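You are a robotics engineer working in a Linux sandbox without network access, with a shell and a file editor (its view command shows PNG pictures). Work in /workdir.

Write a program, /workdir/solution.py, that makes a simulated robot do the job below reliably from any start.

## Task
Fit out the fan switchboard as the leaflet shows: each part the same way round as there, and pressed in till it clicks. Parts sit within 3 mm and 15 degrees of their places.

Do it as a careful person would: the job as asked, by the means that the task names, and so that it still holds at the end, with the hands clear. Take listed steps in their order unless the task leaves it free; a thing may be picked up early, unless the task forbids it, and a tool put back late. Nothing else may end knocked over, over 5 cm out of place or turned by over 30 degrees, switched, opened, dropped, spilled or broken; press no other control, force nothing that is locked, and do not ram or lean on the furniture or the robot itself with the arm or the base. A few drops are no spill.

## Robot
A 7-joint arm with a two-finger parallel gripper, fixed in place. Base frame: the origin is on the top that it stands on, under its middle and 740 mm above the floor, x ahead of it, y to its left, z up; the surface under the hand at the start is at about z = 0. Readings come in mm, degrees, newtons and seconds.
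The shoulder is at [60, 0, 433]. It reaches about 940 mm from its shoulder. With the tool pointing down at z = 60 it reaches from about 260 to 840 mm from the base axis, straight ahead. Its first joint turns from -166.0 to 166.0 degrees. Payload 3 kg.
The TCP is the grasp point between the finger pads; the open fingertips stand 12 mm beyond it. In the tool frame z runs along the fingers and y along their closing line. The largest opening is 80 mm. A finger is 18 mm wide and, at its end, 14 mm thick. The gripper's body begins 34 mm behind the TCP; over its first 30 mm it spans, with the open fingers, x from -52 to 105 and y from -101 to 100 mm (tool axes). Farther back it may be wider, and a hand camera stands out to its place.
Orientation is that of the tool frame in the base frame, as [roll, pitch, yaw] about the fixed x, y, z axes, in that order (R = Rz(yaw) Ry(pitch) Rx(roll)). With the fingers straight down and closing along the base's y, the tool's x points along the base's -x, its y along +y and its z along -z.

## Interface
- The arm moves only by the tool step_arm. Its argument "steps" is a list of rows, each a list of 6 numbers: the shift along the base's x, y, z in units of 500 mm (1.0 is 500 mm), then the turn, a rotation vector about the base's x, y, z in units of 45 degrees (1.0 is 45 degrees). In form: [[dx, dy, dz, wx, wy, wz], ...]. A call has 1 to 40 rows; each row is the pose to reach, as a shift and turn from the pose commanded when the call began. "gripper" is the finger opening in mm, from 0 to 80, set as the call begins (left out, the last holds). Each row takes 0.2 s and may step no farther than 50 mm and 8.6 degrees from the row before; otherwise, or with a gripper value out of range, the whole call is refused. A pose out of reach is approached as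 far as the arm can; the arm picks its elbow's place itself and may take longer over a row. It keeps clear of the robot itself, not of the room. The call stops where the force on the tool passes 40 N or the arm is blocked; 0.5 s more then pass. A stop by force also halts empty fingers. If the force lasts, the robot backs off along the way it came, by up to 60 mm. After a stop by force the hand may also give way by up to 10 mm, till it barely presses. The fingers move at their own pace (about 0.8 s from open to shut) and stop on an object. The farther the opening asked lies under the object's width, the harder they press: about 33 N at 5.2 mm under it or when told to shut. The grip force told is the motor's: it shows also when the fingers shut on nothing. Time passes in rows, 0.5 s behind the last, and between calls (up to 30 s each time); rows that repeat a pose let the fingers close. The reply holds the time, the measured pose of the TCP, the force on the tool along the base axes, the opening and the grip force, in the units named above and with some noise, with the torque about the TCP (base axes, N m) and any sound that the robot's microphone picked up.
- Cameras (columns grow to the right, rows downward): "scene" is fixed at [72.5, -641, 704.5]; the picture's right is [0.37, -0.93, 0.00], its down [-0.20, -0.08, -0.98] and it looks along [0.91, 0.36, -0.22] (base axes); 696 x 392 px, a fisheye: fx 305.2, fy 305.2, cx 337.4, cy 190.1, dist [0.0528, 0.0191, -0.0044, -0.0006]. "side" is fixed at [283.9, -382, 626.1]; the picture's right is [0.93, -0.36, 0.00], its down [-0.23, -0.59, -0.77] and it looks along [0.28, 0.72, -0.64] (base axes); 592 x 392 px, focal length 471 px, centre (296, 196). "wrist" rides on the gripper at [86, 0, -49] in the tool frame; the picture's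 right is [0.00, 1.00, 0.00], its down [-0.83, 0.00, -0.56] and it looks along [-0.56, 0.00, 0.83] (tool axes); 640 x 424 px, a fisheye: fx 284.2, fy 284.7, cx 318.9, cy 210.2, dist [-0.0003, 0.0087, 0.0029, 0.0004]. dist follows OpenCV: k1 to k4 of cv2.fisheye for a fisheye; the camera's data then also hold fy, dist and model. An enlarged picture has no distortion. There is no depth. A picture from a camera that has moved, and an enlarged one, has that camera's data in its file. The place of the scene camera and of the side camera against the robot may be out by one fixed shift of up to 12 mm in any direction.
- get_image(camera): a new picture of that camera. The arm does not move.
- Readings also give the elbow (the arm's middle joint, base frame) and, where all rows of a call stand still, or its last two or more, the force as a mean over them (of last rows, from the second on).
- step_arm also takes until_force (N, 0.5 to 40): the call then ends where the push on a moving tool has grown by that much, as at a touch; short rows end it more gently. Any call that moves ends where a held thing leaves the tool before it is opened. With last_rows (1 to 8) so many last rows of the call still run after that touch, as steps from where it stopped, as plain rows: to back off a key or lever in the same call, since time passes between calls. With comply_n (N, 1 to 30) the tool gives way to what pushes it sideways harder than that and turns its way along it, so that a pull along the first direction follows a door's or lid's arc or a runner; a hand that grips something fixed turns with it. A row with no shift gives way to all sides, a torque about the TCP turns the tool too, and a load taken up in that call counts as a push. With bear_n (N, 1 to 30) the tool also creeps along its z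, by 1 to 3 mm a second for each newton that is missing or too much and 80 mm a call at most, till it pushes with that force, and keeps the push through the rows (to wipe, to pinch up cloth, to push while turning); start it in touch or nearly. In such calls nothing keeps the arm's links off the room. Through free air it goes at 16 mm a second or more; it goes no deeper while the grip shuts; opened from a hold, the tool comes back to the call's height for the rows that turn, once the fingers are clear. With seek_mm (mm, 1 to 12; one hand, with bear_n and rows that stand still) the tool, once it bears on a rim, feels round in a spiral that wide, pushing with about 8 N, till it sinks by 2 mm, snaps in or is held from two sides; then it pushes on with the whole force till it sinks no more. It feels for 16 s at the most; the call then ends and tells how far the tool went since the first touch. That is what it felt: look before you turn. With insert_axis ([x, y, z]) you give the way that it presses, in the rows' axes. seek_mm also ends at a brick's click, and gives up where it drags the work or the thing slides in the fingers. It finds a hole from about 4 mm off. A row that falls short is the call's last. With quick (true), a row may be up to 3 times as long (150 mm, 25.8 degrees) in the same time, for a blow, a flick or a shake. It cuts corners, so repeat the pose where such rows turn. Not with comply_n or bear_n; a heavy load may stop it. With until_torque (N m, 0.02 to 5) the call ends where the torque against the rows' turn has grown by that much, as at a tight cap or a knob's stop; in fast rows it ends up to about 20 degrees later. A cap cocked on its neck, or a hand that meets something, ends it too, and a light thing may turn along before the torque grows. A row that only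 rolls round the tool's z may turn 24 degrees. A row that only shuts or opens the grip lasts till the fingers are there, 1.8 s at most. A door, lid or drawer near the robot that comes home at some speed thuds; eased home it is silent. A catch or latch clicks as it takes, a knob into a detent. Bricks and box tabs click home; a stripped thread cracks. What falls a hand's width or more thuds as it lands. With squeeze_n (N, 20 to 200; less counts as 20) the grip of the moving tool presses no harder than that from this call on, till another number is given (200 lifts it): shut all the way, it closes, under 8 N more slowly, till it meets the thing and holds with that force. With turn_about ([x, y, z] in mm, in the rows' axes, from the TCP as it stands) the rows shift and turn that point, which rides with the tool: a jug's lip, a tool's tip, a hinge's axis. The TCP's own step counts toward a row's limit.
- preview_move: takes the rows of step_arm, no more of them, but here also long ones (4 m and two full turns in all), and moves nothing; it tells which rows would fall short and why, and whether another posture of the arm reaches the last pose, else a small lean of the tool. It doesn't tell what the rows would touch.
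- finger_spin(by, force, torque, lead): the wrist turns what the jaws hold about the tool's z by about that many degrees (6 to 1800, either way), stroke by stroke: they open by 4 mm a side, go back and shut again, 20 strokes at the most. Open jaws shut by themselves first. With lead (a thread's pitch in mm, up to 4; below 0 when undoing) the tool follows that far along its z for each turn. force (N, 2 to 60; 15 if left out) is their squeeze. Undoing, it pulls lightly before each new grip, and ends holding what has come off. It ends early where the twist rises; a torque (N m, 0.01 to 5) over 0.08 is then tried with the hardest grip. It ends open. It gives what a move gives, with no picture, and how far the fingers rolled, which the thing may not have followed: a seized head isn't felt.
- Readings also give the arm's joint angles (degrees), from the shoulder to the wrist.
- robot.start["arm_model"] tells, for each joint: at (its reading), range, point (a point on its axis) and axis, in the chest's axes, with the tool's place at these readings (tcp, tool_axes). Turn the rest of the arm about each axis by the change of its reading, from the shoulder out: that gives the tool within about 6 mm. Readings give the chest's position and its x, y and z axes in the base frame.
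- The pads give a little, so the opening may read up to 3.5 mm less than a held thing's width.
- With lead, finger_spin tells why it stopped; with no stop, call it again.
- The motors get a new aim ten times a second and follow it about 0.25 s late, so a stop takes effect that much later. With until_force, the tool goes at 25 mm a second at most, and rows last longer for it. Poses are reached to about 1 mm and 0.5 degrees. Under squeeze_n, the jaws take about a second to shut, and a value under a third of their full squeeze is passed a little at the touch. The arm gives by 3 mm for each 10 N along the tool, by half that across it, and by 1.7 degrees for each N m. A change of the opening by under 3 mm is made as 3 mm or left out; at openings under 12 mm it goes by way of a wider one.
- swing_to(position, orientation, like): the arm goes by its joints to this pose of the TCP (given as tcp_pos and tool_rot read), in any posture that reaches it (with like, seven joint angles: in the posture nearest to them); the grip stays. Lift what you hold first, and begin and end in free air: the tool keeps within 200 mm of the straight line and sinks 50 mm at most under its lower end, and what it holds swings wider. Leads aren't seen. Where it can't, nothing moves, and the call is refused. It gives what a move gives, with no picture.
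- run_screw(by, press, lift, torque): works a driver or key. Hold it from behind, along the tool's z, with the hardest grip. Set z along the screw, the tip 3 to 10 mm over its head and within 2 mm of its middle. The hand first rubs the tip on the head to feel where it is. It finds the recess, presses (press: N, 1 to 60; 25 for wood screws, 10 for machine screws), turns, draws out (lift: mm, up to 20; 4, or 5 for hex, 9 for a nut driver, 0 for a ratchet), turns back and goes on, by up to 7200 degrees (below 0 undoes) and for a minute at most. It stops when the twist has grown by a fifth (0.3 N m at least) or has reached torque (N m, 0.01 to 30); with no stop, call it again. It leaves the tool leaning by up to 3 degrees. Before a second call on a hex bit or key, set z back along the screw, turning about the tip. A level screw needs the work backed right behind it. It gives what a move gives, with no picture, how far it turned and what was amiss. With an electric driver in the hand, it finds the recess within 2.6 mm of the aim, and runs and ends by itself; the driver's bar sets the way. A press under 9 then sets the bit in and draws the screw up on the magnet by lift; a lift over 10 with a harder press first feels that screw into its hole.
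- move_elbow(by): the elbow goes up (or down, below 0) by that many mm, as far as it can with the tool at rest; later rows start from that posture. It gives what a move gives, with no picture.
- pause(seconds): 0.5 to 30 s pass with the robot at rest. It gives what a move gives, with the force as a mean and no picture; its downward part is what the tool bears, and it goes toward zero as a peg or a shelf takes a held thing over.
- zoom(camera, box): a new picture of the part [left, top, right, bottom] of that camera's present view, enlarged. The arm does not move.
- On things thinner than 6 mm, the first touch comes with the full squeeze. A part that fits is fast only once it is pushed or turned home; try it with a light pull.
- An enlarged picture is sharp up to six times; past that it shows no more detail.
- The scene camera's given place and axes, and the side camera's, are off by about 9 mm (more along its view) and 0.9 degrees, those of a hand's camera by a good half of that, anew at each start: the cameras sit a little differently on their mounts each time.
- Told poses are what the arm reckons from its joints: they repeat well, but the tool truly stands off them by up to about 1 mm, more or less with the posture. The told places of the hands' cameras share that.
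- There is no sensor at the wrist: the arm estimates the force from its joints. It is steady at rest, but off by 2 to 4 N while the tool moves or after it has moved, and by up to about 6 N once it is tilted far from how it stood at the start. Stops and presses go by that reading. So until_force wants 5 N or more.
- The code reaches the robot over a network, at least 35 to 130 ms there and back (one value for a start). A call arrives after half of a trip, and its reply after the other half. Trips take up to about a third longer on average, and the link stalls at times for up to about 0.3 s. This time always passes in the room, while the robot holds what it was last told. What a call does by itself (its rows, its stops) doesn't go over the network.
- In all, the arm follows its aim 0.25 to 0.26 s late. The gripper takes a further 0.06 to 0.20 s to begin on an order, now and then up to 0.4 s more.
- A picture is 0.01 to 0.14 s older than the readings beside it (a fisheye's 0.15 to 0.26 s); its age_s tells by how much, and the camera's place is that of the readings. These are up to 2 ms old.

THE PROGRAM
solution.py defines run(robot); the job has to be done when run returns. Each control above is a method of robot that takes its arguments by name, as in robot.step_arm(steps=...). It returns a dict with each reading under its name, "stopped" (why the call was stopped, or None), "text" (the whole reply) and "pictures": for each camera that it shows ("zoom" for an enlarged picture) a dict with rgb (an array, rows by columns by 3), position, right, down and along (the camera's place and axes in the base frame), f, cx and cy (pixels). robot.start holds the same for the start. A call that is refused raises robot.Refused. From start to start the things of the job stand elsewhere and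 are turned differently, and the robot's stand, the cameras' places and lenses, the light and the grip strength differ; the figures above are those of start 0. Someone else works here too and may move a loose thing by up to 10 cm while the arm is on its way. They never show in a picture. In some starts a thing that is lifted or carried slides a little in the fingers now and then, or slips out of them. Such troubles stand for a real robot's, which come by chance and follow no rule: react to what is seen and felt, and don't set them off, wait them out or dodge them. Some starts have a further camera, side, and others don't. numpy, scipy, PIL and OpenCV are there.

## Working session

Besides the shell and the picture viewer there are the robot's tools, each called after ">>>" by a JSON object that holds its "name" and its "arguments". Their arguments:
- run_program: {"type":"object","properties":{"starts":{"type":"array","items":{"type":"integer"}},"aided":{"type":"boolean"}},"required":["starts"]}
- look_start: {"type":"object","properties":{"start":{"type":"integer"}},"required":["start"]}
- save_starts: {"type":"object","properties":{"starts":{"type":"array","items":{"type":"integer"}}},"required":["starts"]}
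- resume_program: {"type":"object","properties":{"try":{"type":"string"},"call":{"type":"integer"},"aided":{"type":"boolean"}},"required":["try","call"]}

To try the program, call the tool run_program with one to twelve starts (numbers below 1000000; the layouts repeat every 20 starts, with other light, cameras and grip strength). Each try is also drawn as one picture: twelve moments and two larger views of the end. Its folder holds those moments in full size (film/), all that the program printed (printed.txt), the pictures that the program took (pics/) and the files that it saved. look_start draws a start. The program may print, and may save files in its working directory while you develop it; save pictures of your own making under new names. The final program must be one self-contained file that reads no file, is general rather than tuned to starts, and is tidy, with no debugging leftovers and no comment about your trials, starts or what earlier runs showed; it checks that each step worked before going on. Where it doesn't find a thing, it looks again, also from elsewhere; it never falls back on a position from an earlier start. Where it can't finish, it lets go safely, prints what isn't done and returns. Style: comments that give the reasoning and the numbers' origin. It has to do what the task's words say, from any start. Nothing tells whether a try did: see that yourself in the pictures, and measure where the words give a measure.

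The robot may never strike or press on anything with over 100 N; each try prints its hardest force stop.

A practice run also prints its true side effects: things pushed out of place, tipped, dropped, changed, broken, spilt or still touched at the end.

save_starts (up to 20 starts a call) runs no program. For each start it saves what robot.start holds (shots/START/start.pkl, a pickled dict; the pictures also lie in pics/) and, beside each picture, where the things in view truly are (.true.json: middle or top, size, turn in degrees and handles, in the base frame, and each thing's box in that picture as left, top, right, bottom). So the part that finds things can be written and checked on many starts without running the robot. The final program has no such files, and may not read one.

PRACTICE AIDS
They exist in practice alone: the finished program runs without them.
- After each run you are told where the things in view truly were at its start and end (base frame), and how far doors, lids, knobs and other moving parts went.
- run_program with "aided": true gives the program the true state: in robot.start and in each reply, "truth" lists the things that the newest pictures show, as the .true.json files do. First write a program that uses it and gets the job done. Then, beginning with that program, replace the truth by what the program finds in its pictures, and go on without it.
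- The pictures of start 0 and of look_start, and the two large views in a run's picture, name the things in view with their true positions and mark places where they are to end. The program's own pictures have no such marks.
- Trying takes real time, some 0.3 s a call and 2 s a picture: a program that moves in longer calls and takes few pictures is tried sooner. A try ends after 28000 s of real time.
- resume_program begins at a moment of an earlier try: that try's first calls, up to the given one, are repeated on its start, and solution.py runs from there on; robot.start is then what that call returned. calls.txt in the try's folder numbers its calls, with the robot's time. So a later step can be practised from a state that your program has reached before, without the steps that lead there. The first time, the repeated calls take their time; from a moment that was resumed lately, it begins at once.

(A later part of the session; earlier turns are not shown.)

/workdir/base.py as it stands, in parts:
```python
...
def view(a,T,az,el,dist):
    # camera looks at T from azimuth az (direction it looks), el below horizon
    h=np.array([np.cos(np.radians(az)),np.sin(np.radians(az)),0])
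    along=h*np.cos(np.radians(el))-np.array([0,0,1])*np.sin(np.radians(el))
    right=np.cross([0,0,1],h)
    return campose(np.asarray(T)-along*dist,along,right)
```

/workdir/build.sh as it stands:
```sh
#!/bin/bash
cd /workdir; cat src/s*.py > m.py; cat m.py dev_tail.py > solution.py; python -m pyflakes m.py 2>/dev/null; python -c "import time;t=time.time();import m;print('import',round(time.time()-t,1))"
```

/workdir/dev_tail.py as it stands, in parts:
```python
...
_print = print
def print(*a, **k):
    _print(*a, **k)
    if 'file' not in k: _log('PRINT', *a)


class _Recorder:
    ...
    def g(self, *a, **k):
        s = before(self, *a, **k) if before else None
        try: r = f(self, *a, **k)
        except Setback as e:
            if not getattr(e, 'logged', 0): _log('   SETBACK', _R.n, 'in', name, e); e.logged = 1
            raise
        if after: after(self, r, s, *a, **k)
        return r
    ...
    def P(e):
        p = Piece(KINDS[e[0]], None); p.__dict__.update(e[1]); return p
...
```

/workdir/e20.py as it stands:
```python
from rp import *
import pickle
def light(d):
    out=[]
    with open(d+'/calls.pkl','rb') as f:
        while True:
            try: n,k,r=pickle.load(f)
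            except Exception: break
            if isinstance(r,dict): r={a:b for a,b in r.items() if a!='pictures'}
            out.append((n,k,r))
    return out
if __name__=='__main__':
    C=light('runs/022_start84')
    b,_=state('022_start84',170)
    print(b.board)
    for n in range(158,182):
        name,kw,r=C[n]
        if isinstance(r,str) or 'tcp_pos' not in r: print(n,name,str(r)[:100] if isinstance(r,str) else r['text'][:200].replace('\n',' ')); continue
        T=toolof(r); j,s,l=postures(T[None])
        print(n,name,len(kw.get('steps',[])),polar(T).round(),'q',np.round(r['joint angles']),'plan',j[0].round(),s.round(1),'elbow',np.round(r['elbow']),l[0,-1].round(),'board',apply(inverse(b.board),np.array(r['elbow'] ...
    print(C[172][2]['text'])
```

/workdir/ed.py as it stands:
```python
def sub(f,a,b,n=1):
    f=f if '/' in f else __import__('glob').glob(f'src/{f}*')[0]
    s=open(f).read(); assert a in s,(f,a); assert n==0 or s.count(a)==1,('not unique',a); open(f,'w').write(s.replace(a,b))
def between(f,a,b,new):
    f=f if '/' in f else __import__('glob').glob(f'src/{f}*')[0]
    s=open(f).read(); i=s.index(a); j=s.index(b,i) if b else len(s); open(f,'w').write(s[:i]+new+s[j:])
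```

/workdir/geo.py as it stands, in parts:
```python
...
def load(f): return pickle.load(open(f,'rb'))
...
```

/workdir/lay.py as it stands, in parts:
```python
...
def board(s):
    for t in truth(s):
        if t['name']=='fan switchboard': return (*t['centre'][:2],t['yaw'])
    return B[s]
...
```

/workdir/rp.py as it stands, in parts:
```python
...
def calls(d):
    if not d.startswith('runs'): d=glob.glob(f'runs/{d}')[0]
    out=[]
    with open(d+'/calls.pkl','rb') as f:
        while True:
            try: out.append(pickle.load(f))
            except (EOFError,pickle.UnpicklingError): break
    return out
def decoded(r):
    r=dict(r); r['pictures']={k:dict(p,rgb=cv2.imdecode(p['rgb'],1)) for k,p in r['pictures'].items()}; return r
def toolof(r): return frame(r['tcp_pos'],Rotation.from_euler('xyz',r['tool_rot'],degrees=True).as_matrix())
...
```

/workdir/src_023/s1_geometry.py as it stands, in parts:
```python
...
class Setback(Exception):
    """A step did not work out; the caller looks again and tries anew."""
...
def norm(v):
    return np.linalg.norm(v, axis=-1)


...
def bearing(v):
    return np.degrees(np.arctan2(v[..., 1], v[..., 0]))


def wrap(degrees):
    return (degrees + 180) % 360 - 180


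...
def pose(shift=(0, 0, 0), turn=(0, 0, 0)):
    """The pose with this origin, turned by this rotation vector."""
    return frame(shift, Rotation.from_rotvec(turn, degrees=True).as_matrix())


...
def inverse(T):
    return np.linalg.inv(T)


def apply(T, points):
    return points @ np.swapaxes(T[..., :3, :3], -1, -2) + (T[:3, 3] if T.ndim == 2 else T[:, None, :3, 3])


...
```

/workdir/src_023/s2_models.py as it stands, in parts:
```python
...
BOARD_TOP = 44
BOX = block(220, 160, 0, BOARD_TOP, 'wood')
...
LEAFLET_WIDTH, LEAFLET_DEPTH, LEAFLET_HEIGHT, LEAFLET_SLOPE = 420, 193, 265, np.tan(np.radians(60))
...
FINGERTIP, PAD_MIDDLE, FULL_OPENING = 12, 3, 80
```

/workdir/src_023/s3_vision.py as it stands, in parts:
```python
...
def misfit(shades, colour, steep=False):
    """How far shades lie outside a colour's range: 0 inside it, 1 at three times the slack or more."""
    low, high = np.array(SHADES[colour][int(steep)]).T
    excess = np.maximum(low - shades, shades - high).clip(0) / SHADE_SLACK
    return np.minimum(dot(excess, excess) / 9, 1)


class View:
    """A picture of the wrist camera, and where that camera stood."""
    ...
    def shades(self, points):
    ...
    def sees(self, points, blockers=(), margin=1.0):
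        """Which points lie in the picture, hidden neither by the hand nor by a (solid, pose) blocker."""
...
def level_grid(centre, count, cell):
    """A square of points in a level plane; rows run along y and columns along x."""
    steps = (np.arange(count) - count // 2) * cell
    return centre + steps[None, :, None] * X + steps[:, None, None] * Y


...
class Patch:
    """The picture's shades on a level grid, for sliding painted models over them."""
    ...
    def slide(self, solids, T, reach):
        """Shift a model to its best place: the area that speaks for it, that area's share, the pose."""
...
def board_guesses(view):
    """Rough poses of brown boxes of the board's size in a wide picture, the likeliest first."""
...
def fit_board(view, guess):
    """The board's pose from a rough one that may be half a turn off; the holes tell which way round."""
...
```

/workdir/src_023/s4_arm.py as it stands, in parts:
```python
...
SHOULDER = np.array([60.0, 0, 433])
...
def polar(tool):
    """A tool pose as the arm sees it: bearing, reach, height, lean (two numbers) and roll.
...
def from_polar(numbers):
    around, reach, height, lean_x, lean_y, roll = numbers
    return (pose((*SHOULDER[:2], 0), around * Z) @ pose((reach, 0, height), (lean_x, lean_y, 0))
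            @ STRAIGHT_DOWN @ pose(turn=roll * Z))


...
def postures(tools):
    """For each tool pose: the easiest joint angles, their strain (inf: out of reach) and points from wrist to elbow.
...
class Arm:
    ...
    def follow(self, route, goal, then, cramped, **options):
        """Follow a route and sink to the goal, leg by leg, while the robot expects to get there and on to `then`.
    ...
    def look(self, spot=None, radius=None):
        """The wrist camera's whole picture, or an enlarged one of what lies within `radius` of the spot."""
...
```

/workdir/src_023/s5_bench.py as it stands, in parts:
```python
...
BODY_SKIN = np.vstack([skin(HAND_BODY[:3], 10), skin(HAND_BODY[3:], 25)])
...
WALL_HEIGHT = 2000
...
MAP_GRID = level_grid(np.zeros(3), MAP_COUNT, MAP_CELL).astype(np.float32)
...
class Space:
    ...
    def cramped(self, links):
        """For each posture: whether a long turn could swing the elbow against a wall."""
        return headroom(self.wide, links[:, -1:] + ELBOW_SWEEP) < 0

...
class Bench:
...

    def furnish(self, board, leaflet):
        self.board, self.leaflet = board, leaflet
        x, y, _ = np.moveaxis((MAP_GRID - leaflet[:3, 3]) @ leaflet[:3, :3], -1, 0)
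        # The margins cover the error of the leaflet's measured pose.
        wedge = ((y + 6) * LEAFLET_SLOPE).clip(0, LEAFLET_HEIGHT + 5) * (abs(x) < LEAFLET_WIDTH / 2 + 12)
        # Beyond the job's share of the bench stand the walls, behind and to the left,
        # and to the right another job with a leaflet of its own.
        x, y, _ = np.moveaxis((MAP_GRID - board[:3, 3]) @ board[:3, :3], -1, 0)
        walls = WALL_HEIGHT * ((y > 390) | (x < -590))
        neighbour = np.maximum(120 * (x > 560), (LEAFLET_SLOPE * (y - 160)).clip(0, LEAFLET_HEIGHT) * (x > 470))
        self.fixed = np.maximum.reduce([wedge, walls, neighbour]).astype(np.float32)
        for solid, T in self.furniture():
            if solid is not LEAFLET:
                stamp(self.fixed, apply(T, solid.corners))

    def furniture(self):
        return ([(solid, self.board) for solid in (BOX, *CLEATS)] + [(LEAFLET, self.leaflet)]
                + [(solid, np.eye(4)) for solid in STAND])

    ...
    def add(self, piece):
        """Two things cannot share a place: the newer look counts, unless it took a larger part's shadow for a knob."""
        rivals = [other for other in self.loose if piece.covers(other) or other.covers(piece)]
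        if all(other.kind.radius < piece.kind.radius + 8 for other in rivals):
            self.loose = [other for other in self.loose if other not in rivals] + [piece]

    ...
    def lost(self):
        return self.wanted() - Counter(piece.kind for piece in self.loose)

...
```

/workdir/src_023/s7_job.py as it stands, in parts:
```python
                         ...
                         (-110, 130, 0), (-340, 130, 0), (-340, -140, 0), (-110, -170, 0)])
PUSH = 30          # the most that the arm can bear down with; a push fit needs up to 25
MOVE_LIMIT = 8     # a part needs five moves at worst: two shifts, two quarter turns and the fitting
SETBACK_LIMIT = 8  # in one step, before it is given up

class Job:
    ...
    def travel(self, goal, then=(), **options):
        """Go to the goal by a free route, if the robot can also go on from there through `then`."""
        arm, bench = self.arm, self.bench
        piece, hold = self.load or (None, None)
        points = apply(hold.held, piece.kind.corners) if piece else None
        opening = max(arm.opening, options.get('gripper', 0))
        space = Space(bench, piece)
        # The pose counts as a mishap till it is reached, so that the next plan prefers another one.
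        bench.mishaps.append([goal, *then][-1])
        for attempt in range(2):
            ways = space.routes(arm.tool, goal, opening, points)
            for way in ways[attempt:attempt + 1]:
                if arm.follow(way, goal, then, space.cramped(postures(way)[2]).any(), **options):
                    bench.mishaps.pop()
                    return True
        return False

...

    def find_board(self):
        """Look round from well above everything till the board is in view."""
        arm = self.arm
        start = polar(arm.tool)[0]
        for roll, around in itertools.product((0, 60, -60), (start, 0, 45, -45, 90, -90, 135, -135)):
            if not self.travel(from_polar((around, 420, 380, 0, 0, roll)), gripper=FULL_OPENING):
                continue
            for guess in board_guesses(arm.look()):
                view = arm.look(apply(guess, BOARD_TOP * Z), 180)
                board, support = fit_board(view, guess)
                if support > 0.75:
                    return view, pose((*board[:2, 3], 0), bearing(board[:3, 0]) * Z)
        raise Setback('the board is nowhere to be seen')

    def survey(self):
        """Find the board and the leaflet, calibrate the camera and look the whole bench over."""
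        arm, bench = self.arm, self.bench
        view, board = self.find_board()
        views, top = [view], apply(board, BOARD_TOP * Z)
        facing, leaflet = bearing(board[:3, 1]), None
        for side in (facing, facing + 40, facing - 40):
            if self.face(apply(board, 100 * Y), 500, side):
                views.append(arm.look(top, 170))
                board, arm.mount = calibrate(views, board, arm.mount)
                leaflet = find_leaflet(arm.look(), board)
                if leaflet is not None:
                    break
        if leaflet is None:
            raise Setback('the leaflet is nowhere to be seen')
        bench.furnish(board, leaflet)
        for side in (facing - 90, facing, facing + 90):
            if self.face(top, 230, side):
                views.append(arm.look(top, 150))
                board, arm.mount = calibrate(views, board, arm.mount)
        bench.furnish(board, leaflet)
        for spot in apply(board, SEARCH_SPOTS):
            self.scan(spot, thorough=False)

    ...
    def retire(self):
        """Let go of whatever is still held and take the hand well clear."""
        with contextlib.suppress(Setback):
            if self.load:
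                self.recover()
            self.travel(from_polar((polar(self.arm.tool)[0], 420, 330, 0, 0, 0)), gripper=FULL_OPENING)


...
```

```bash
cd /workdir && ls runs/022_start80/pics | head -8; cat runs/022_start80/pics/000_scene.json; cat geo.py | head -20; cat > e24.py <<'EOF'
from e20 import *
import geo,lay,os,json,time,sys
def starts():
    S={}
    for d in glob.glob('shots/*'):
        S[int(d[6:])]=d
    for d in sorted(glob.glob('runs/*_start*')):
        s=int(d.split('start')[1].split('_')[0])
        if s not in S and os.path.exists(d+'/calls.pkl') and os.path.exists(d+'/pics/000_scene.png'): S[s]=d
    for s in sorted(S):
        d=S[s]
        if d.startswith('shots'): yield s,geo.load(d+'/start.pkl')
        else:
            r=decoded(pickle.load(open(d+'/calls.pkl','rb'))[2])
            if r['clock']: continue
            for c in ('scene','side'):
                f=f'{d}/pics/000_{c}'
                if os.path.exists(f+'.png'):
                    r['pictures'][c]=dict(json.load(open(f+'.json')),rgb=cv2.imread(f+'.png')[:,:,::-1].copy())
            yield s,r
if __name__=='__main__':
    for s,r in starts():
        if s in(80,0): print(s,{c:{k:v for k,v in p.items() if k!='rgb'} for c,p in r['pictures'].items() if c=='scene'})
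EOF
python e24.py; grep -n "class Patch" -A62 src/s3_vision.py
```

```text
000_scene.json
000_scene.png
000_side.json
000_side.png
000_wrist.json
000_wrist.png
005_wrist.json
005_wrist.png
{"position": [418.1, 636.0, 540.5], "right": [-0.6119, -0.7909, 0.0], "down": [-0.3061, 0.2368, -0.9221], "along": [0.7293, -0.5643, -0.387], "f": 305.2, "cx": 337.4, "cy": 190.1, "fy": 305.2, "dist": [0.0528, 0.0191, -0.0044, -0.0006], "model": "fisheye", "age_s": 0.198}import numpy as np,cv2,pickle
def proj(pic,P):
    d=np.asarray(P,float)-pic['position']; x,y,z=d@pic['right'],d@pic['down'],d@pic['along']
    if pic.get('model')=='fisheye':
        r=np.hypot(x,y); t=np.arctan2(r,z); k=pic['dist']; td=t*(1+k[0]*t**2+k[1]*t**4+k[2]*t**6+k[3]*t**8)
        return np.stack([pic['cx']+pic['f']*td*x/r,pic['cy']+pic['fy']*td*y/r],-1)
    return np.stack([pic['cx']+pic['f']*x/z,pic['cy']+pic['f']*y/z],-1)
def tile(ims,n,out,s=1,gain=1):
    ims=[cv2.imread(i) if isinstance(i,str) else i for i in ims]
    h,w=ims[0].shape[:2]; ims=[cv2.resize(i,(w,h)) for i in ims]
    while len(ims)%n: ims.append(np.zeros_like(ims[0]))
    M=np.vstack([np.hstack(ims[i:i+n]) for i in range(0,len(ims),n)])
    if gain!=1: M=(255*(M/255.)**(1/gain)).astype(np.uint8)
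    cv2.imwrite(out,cv2.resize(M,None,fx=s,fy=s,interpolation=cv2.INTER_AREA))
def load(f): return pickle.load(open(f,'rb'))
def ortho(pic,c,yaw,z,w,h,s):
    X,Y=np.meshgrid((np.arange(int(w*s))-w*s/2+.5)/s,-(np.arange(int(h*s))-h*s/2+.5)/s)
    a=np.radians(yaw); P=np.stack([c[0]+X*np.cos(a)-Y*np.sin(a),c[1]+X*np.sin(a)+Y*np.cos(a),0*X+z],-1)
    uv=proj(pic,P).astype(np.float32)
    uv[((P-pic['position'])@pic['along'])<0]=-1
0 {'scene': {'position': array([  72.5, -641. ,  704.5]), 'right': array([ 0.37, -0.93,  0.  ]), 'down': array([-0.2 , -0.08, -0.98]), 'along': array([ 0.91,  0.36, -0.22]), 'f': 305.2, 'cx': 337.4, 'cy': 190.1, 'fy': 305.2, 'dist': array([ 0.05,  0.02, -0.  , -0.  ]), 'model': 'fisheye', 'age_s': 0.241}}
80 {'scene': {'position': [418.1, 636.0, 540.5], 'right': [-0.6119, -0.7909, 0.0], 'down': [-0.3061, 0.2368, -0.9221], 'along': [0.7293, -0.5643, -0.387], 'f': 305.2, 'cx': 337.4, 'cy': 190.1, 'fy': 305.2, 'dist': [0.0528, 0.0191, -0.0044, -0.0006], 'model': 'fisheye', 'age_s': 0.198}}
211:class Patch:
212-    """The picture's shades on a level grid, for sliding painted models over them."""
213-
214-    def __init__(self, view, centre, cell, blockers=(), backdrop=('table',), count=128):
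215-        self.view, self.cell, self.grid = view, cell, level_grid(centre, count, cell)
216-        self.shades, self.seen = view.shades(self.grid), view.sees(self.grid, blockers)
217-        # Shadows and pools of light change the brightness from place to place.
218-        table = self.seen & (misfit(self.shades, 'table') < 0.1)
219-        if table.mean() > 0.1:
220-            self.shades = self.shades - np.median(self.shades[table], 0)
221-        # A cell speaks for a model where it has the model's colour, and against it where it has
222-        # another one, most of all the backdrop's.
223-        self.backdrop = np.min([misfit(self.shades, colour) for colour in backdrop], 0).clip(0, 0.65)
224-        self.spectra = {}
225-        shifts = fft.fftfreq(count, 1 / count) * cell
226-        self.shifts = shifts[None, :, None] * X + shifts[:, None, None] * Y
227-        self.distances = norm(self.shifts)
228-
229-    def expect(self, solids, T):
230-        """Count a known thing as backdrop, wherever it shows in its own colours."""
231-        for key, mask in paint(solids, T, self.view.eye, self.grid, self.cell).items():
232-            mask = ndimage.binary_dilation(mask, iterations=2)
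233-            self.backdrop[mask] = np.minimum(self.backdrop[mask], misfit(self.shades[mask], *key))
234-
235-    def shows(self, colour, reach):
236-        """Whether a fingernail's area of this colour lies within reach of the middle."""
237-        alike = np.minimum(misfit(self.shades, colour), misfit(self.shades, colour, True)) < self.backdrop - 0.3
238-        return (alike & self.seen & (fft.fftshift(self.distances) < reach)).sum() * self.cell ** 2 > 60
239-
240-    def spectrum(self, key):
241-        if key not in self.spectra:
242-            gain = (self.backdrop - misfit(self.shades, *key)) / 0.65 * self.seen
243-            self.spectra[key] = fft.rfft2(gain.astype(np.float32))
244-        return self.spectra[key]
245-
246-    def backdrop_shares(self, solids, T):
247-        """How much of the model's place shows only the backdrop, and how much of a ring round it does.
248-
249-        Round the model, what blockers hide counts as backdrop and what lies outside the picture does not.
250-        """
251-        inside = np.any([*paint(solids, T, self.view.eye, self.grid, self.cell).values()], 0)
252-        gap = ndimage.distance_transform_edt(~inside) * self.cell
253-        bare = self.backdrop < 0.4
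254-        return bare[inside].mean(), ((bare | ~self.seen) & self.view.sees(self.grid))[(gap > 2) & (gap < 8)].mean()
255-
256-    def slide(self, solids, T, reach):
257-        """Shift a model to its best place: the area that speaks for it, that area's share, the pose."""
258-        masks = paint(solids, T, self.view.eye, self.grid, self.cell)
259-        scores = fft.irfft2(sum(self.spectrum(key) * fft.rfft2(mask.astype(np.float32)).conj()
260-                                for key, mask in masks.items()))
261-        best = np.unravel_index(np.argmax(np.where(self.distances <= reach, scores, -np.inf)), scores.shape)
262-        area = sum(mask.sum() for mask in masks.values())
263-        return scores[best] * self.cell ** 2, scores[best] / max(area, 1), pose(self.shifts[best]) @ T
264-
265-
266-# Weights on log red, green and blue that make a mark of each colour stand out from its ground by about 1.
267-MARK_WEIGHTS = {'red': (1, -1, 0), 'dark': (-0.3, -0.3, -0.3), 'white': (1, 0, 0)}
268-
269-
270-def read_marks(view, kind, T):
271-    """Of the poses that share this outline, the one that the part's marks show; None if they do not tell."""
272-    if not kind.marks:
273-        return T
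```

```bash
cd /workdir && cat > e25.py <<'EOF'
from e24 import *
def guesses(view):
    grid = level_grid(BOARD_TOP * Z, 250, 8)
    brown = (misfit(view.shades(grid), 'wood') < 0.5) & view.sees(grid) & (norm(grid) < 900)
    density = cv2.blur(brown.astype(np.float32), (21, 21))
    G = []
    while density.max() > 0.3 and len(G) < 4:
        spot = grid[np.unravel_index(density.argmax(), density.shape)]
        density[norm(grid - spot) < 180] = 0
        area = Patch(view, spot, 4)
        G.append(max((area.slide([BOX], pose(spot - BOARD_TOP * Z, yaw * Z), 100) for yaw in range(0, 180, 5)),key=lambda guess: guess[0]))
    return sorted(G,key=lambda g:-g[0])
n=0; stat=Counter()
for s,r in starts():
    x,y,a=lay.board(s%20); line=[]; good=0; allg=[]
    for c in ('wrist','scene','side'):
        if c not in r['pictures']: continue
        v=View(r['pictures'][c],toolof(r),80,np.eye(4)); G=guesses(v); stat[c]+=1
        e=[(round(norm(T[:2,3]-(x,y))),round(wrap(2*(bearing(T[:3,0])-a))/2),round(sh,2)) for _,sh,T in G]
        ok=bool(e) and e[0][0]<60 and e[0][2]>.25; stat[c+' ok']+=ok; good+=ok; allg+=[(g[0],ee) for g,ee in zip(G,e)]
        line.append(f'{c[:2]} '+' '.join(f'{d}/{t}/{sh}' for d,t,sh in e))
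    best=max(allg)[1] if allg else None
    print(s,'|'.join(line),'' if good else 'NONE','' if best and best[0]<45 and abs(best[1])<11 else 'BADBEST')
print(stat)
EOF
time python e25.py > o1.txt; grep -c . o1.txt; tail -1 o1.txt; grep -e NONE -e BAD o1.txt; echo; head -40 o1.txt
```

```text
89
Counter({'wrist': 88, 'scene': 88, 'side': 88, 'side ok': np.int64(86), 'wrist ok': np.int64(81), 'scene ok': np.int64(63)})
62 wr 10/0/0.58 369/5/0.11 406/5/0.1 387/-90/-0.04|sc 1336/-90/0.61 5/-5/0.7 499/80/0.15 299/-5/0.09|si 13/0/0.62 392/0/0.0 303/0/-0.03  BADBEST
85 wr 7/0/0.68 562/5/0.1 403/85/-0.03|sc 1371/75/0.43 17/0/0.37 569/80/0.07 340/-10/0.04|si 6/0/0.44  BADBEST

0 wr 9/0/0.6 25/-5/0.43 405/-5/0.14|sc 22/0/0.86|si 2/0/0.71 294/0/-0.15  
1 wr 596/70/0.34 11/-5/0.31 357/85/-0.02|sc 315/0/0.08 450/80/0.08 313/0/0.01|si 2/0/0.62 455/-5/0.13 326/-5/0.07 313/0/-0.07  
2 wr 1/0/0.52 113/85/0.36 382/0/0.17 442/75/0.18|sc 13/0/0.78 440/65/0.05 311/5/0.02 447/-45/-0.1|si 19/0/0.76 333/10/-0.22  
3 wr 4/0/0.72 323/-10/0.19 330/5/0.13|sc 5/0/0.83|si 6/0/0.82 387/60/0.03 348/75/-0.08  
4 wr 25/0/0.26 281/0/-0.04|sc 21/0/0.75 277/0/-0.13|si 14/0/0.68 282/-5/-0.03 344/-65/-0.09  
5 wr 3/0/0.58 476/10/0.28 475/5/0.29 135/85/0.08|sc 3/0/0.54 323/-5/0.1 514/70/0.02|si 11/0/0.84  
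6 wr 14/0/0.64 294/-5/0.03 485/80/0.01|sc 1268/65/0.08 387/-35/0.04|si 10/0/0.65 295/0/-0.23  
7 wr 11/0/0.57 447/85/0.17|sc 34/0/0.71|si 4/0/0.77 291/-5/-0.13  
8 wr 10/0/0.71 296/0/-0.15|sc 14/0/0.51 392/5/0.17 401/10/0.12 174/85/0.02|si 18/-5/0.71 279/0/-0.16  
9 wr 10/-5/0.51|sc 2/-5/0.57 433/15/0.32 379/60/0.13 349/-10/0.12|si 10/0/0.7 352/-50/-0.13  
10 wr 8/0/0.61 657/-25/0.1 316/-5/0.04 306/0/-0.02|sc 26/0/0.78|si 12/0/0.62 427/-5/-0.04  
11 wr 4/0/0.5 418/15/0.14 425/20/0.13 148/85/0.12|sc 20/5/0.64 1375/-75/0.13 322/-10/0.06 586/-50/-0.03|si 19/0/0.79  
12 wr 4/0/0.66 298/0/-0.04|sc 11/0/0.29|si 11/-5/0.69 286/0/-0.16  
13 wr 3/0/0.73 325/-5/0.1|sc 45/-5/0.6|si 20/0/0.65 285/-5/-0.15  
14 wr 9/5/0.67 320/-5/0.14 315/-5/0.1|sc 24/5/0.62 336/70/0.03 493/75/-0.08|si 12/0/0.73  
15 wr 8/0/0.64 432/-75/0.19 305/-5/0.1 415/-90/0.07|sc 31/0/0.6 367/-25/-0.01|si 9/0/0.18  
16 wr 2/0/0.64 456/75/0.15 296/-5/0.06 289/0/-0.03|sc |si 11/0/0.73 282/-10/-0.22  
17 wr 4/0/0.45 294/5/-0.08|sc 10/0/0.89|si 9/0/0.92  
18 wr 4/0/0.71|sc 7/0/0.17|si 10/0/0.7 333/-80/-0.03  
19 wr 2/0/0.57 329/-5/0.01 677/15/-0.03 319/0/-0.05|sc 13/-5/0.74|si 11/0/0.66  
30 wr 8/0/0.57 430/-85/-0.01|sc 14/0/0.73|si 12/0/0.72  
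31 wr 3/0/0.75 378/0/0.03 397/-90/-0.09|sc 9/0/0.73 651/0/0.18 595/0/0.17 335/-10/0.02|si 7/0/0.78 321/-45/-0.13  
32 wr 6/0/0.61|sc 18/0/0.73 1424/90/0.5|si 15/0/0.78 288/0/-0.12  
33 wr 7/0/0.8 321/-5/0.08 311/0/-0.05|sc |si 19/0/0.72 289/-5/-0.25  
34 wr 8/0/0.57 601/-20/0.06 298/-5/-0.02 314/-5/-0.05|sc 28/5/0.63 390/10/0.12|si 9/0/0.66 314/-5/0.01 426/-5/-0.04  
35 wr 4/0/0.79 329/-5/0.1 332/5/0.01|sc 17/0/0.74|si 12/0/0.72 290/0/-0.15  
36 wr 2/0/0.56 383/0/0.11 358/0/-0.0 360/-85/-0.07|sc |si 4/0/0.74 291/-5/-0.07  
37 wr 6/5/0.42 601/35/0.01 285/5/-0.04|sc 32/0/-0.12|si 7/0/0.8 404/60/-0.14  
39 wr 7/0/0.48 421/0/0.16 503/-35/0.05 403/0/-0.07|sc 32/-5/0.69|si 7/0/0.68 300/-5/-0.1  
43 wr 7/0/0.83 353/-20/0.13 309/-10/0.06|sc |si 7/0/0.77  
44 wr 9/0/0.62 329/-15/0.14 298/-5/0.12|sc 15/0/0.79|si 21/0/0.55 399/5/0.29 278/-5/0.11  
45 wr 1/0/0.7 559/-5/0.08 290/-5/-0.07|sc 1349/-80/0.14 1301/80/0.09 522/75/0.07 323/-5/0.05|si 9/0/0.74  
46 wr 6/0/0.63 399/5/0.16 423/20/0.12 134/75/0.07|sc 28/0/0.77|si 3/0/0.79 315/5/-0.14  
47 wr 13/0/0.74 626/-25/0.19 306/-5/0.14 302/5/0.11|sc 1465/-65/0.19 324/-5/0.06|si 13/0/0.63 298/-5/-0.27  
49 wr 2/0/0.67 390/0/0.17 410/-5/0.15 342/-10/-0.05|sc 38/-5/0.72|si 7/0/0.69  
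50 wr 19/0/0.53 381/5/0.05|sc 8/0/0.68 353/-10/0.13 342/-5/0.12|si 5/0/0.75 355/-35/-0.03  
51 wr 4/0/0.64 533/-25/0.12 461/-90/0.09 432/-90/-0.15|sc 18/0/0.67 763/-5/0.13 357/-5/0.12 347/-5/0.1|si 29/5/-0.11  
52 wr 9/0/0.5|sc 29/0/0.52 461/65/0.16 284/0/0.08 291/20/0.08|si 22/0/0.67  
53 wr 9/-5/0.58 364/5/0.15 355/5/0.15 315/-90/0.05|sc |si 17/0/0.73 293/-5/-0.21  
54 wr 3/0/0.66 327/-5/0.27 318/-5/-0.13|sc 385/5/0.08 372/-10/0.08 360/-10/0.06|si 3/0/0.64 295/-5/-0.23  
real	0m24.755s
user	0m41.500s
sys	0m0.112s
```

```bash
cd /workdir && cat > p9.py <<'EOF'
from ed import *
between('s7', "    def find_board(self):", "    def survey(self):", '''    def find_board(self):
        """Look round from well above everything till the board is in view.

        The walls are not known yet, so the hand draws in and turns on the spot. If that fails,
        it moves on for the next attempt, but only toward what looked most like the board.
        """
        arm = self.arm
        around = polar(arm.tool)[0]
        likeliest = 0, around
        for roll in (0, -55, -110, 55, 110):
            if not self.travel(from_polar((around, *LOOKOUT, 0, 0, roll)), gripper=FULL_OPENING):
                continue
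            for guess in board_guesses(arm.look()):
                view = arm.look(apply(guess, BOARD_TOP * Z), 180)
                board, support = fit_board(view, guess)
                if support > 0.75:
                    return view, pose((*board[:2, 3], 0), bearing(board[:3, 0]) * Z)
                likeliest = max(likeliest, (support, bearing(guess[:3, 3] - SHOULDER)))
        self.travel(from_polar((around + np.clip(likeliest[1] - around, -25, 25), *LOOKOUT, 0, 0, 0)))
        raise Setback('the board is nowhere to be seen')

''')
sub('s7', '''PUSH = 30          # the most''', '''LOOKOUT = 360, 380  # reach and height at which the hand is close in, and well above the leaflet
PUSH = 30          # the most''')
sub('s7', '''PUSH = 30          # the most that the arm can bear down with; a push fit needs up to 25
MOVE_LIMIT = 8     # a part needs five moves at worst: two shifts, two quarter turns and the fitting
SETBACK_LIMIT = 8  # in one step, before it is given up''', '''PUSH = 30           # the most that the arm can bear down with; a push fit needs up to 25
MOVE_LIMIT = 8      # a part needs five moves at worst: two shifts, two quarter turns and the fitting
SETBACK_LIMIT = 8   # in one step, before it is given up''')
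sub('s7', '''        view, board = self.find_board()
''', '''        view, board = self.find_board()
        bench.wall_in(board)
''')
sub('s7', '''                if arm.follow(way, goal, then, space.cramped(postures(way)[2]).any(), **options):
''', '''                cramped = bench.board is None or space.cramped(postures(way)[2]).any()
                if arm.follow(way, goal, then, cramped, **options):
''')
sub('s7', "self.travel(from_polar((polar(self.arm.tool)[0], 420, 330, 0, 0, 0)), gripper=FULL_OPENING)",
          "self.travel(from_polar((polar(self.arm.tool)[0], *LOOKOUT, 0, 0, 0)), gripper=FULL_OPENING)")
between('s5', "    def furnish(self, board, leaflet):", "        for solid, T in self.furniture():", '''    def wall_in(self, board):
        """Beyond the job's share of the bench stand the walls, behind and to the left."""
        self.board = board
        x, y, _ = np.moveaxis((MAP_GRID - board[:3, 3]) @ board[:3, :3], -1, 0)
        self.fixed[(y > 390) | (x < -590)] = WALL_HEIGHT

    def furnish(self, board, leaflet):
        self.leaflet = leaflet
        x, y, _ = np.moveaxis((MAP_GRID - leaflet[:3, 3]) @ leaflet[:3, :3], -1, 0)
        # The margins cover the error of the leaflet's measured pose.
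        wedge = ((y + 6) * LEAFLET_SLOPE).clip(0, LEAFLET_HEIGHT + 5) * (abs(x) < LEAFLET_WIDTH / 2 + 12)
        # To the right stands another job with a leaflet of its own.
        x, y, _ = np.moveaxis((MAP_GRID - board[:3, 3]) @ board[:3, :3], -1, 0)
        neighbour = np.maximum(120 * (x > 560), (LEAFLET_SLOPE * (y - 160)).clip(0, LEAFLET_HEIGHT) * (x > 470))
        self.fixed = np.maximum(wedge, neighbour).astype(np.float32)
        self.wall_in(board)
''')
EOF
python p9.py; cat >> dev_tail.py <<'EOF'
if _os.path.exists('/workdir/stop.txt'): Job.assemble = lambda j: _print('survey only:', len(j.bench.loose), 'parts, lost', [k.name for k in j.bench.lost()])
EOF
./build.sh; cat > e26.py <<'EOF'
from e24 import *
worst=[]
seen=set()
for s,r in starts():
    seen.add((tuple(np.round(r['chest position'])) if 'chest position' in r else None, tuple(np.round(r['arm_model']['joints'][1]['point'][2:])) if 'arm_model' in r and 'joints' in r['arm_model'] else None))
    x,y,a=lay.board(s%20); B=pose((x,y,0),a*Z); p=polar(toolof(r))
    T=np.array([from_polar((p[0],*LOOKOUT,0,0,ro)) for ro in range(-110,111,10)])
    j,st,l=postures(T)
    def wd(P):
        q=apply(inverse(B),P.reshape(-1,3)); return np.minimum(q[:,0]+590,390-q[:,1]).min()
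    worst.append((round(min(wd(apply(T,BODY_SKIN)),wd(l)-65,wd(l[:,-1])-120)),round(wd(apply(T,BODY_SKIN))),round(wd(l)-65),round(wd(l[:,-1])-120),s,round(st.max(),2)))
print(sorted(worst)[:14]); print(seen); print(j.round()[::4]); print([k for k in r])
EOF
python e26.py
```

```text
import 0.6
[(29, 393, 84, 29, 84, np.float64(0.08)), (29, 396, 84, 29, 64, np.float64(0.08)), (33, 288, 88, 33, 184, np.float64(0.08)), (33, 289, 88, 33, 44, np.float64(0.08)), (34, 486, 89, 34, 4, np.float64(0.08)), (34, 488, 89, 34, 104, np.float64(0.08)), (35, 484, 90, 35, 224, np.float64(0.08)), (40, 243, 95, 40, 124, np.float64(0.08)), (48, 205, 103, 48, 164, np.float64(0.08)), (51, 197, 106, 51, 204, np.float64(0.08)), (65, 165, 120, 65, 144, np.float64(0.08)), (130, 130, 171, 544, 9, np.float64(0.08)), (136, 136, 177, 520, 177, np.float64(0.08)), (140, 140, 181, 541, 31, np.float64(0.08))]
{((np.float64(-0.0), np.float64(-0.0), np.float64(433.0)), None)}
[[ -98.  -30.   -0.  156.   -0.   54. -110.]
 [ -98.  -30.   -0.  156.   -0.   54.  -70.]
 [ -98.  -30.   -0.  156.   -0.   54.  -30.]
 [ -98.  -30.    0.  156.   -0.   54.   10.]
 [ -98.  -30.    0.  156.    0.   54.   50.]
 [ -98.  -30.   -0.  156.   -0.   54.   90.]]
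['stopped', 'text', 'clock', 'tcp_pos', 'tool_rot', 'wrist_force', 'torque', 'width', 'finger_force', 'joint angles', 'elbow', 'chest position', 'chest axes', 'pictures', 'arm_model']
```

```bash
cd /workdir && cat > e27.py <<'EOF'
from e24 import *
S=[(s,polar(toolof(r))[0]) for s,r in starts()]
for reach in (360,380,400,420):
  for h in (305,330,380):
    W=[]
    for s,b in S:
        x,y,a=lay.board(s%20); B=pose((x,y,0),a*Z)
        T=np.array([from_polar((b,reach,h,0,0,ro)) for ro in range(-110,111,22)])
        j,st,l=postures(T)
        def wd(P):
            q=apply(inverse(B),P.reshape(-1,3)); return np.minimum(q[:,0]+590,390-q[:,1]).min()
        W.append((wd(apply(T,BODY_SKIN)),wd(l)-65,wd(l[:,-1])-120))
    print(reach,h,np.min(W,0).round(),j[0].round(),st.max().round(2))
EOF
python e27.py
```

```text
360 305 [130. 133.  78.] [ -98.  -21.    0.  162.   -0.   39. -110.] 0.17
360 330 [130. 115.  60.] [ -98.  -24.   -0.  160.   -0.   44. -110.] 0.11
360 380 [130.  84.  29.] [ -98.  -30.   -0.  156.   -0.   54. -110.] 0.08
380 305 [111. 138.  92.] [ -98.  -17.    0.  158.   -0.   39. -110.] 0.15
380 330 [111. 133.  78.] [ -98.  -20.   -0.  157.   -0.   44. -110.] 0.13
380 380 [111. 106.  51.] [ -98.  -26.    0.  153.   -0.   53. -110.] 0.1
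400 305 [ 92. 123. 111.] [ -98.  -13.    0.  155.   -0.   39. -110.] 0.18
400 330 [ 92. 123. 102.] [ -98.  -17.    0.  153.   -0.   43. -110.] 0.16
400 380 [ 92. 119.  69.] [ -98.  -22.    0.  150.   -0.   52. -110.] 0.13
420 305 [ 73. 104. 116.] [ -98.  -10.   -0.  151.   -0.   39. -110.] 0.22
420 330 [ 73. 104. 110.] [ -98.  -13.    0.  150.   -0.   43. -110.] 0.19
420 380 [ 73. 104.  94.] [ -98.  -18.    0.  146.   -0.   52. -110.] 0.16
```

```bash
cd /workdir && python - <<'EOF'
from ed import *
sub('s7',"LOOKOUT = 360, 380  # reach and height at which the hand is close in, and well above the leaflet",
         "LOOKOUT = 400, 320  # reach and height that have the hand over the leaflet's top and the elbow over the base")
sub('s7',"Look round from well above everything till","Look round from above everything till")
EOF
./build.sh; touch stop.txt; awk 'length>120' m.py | wc -l
```

```text
import 0.6
0
```

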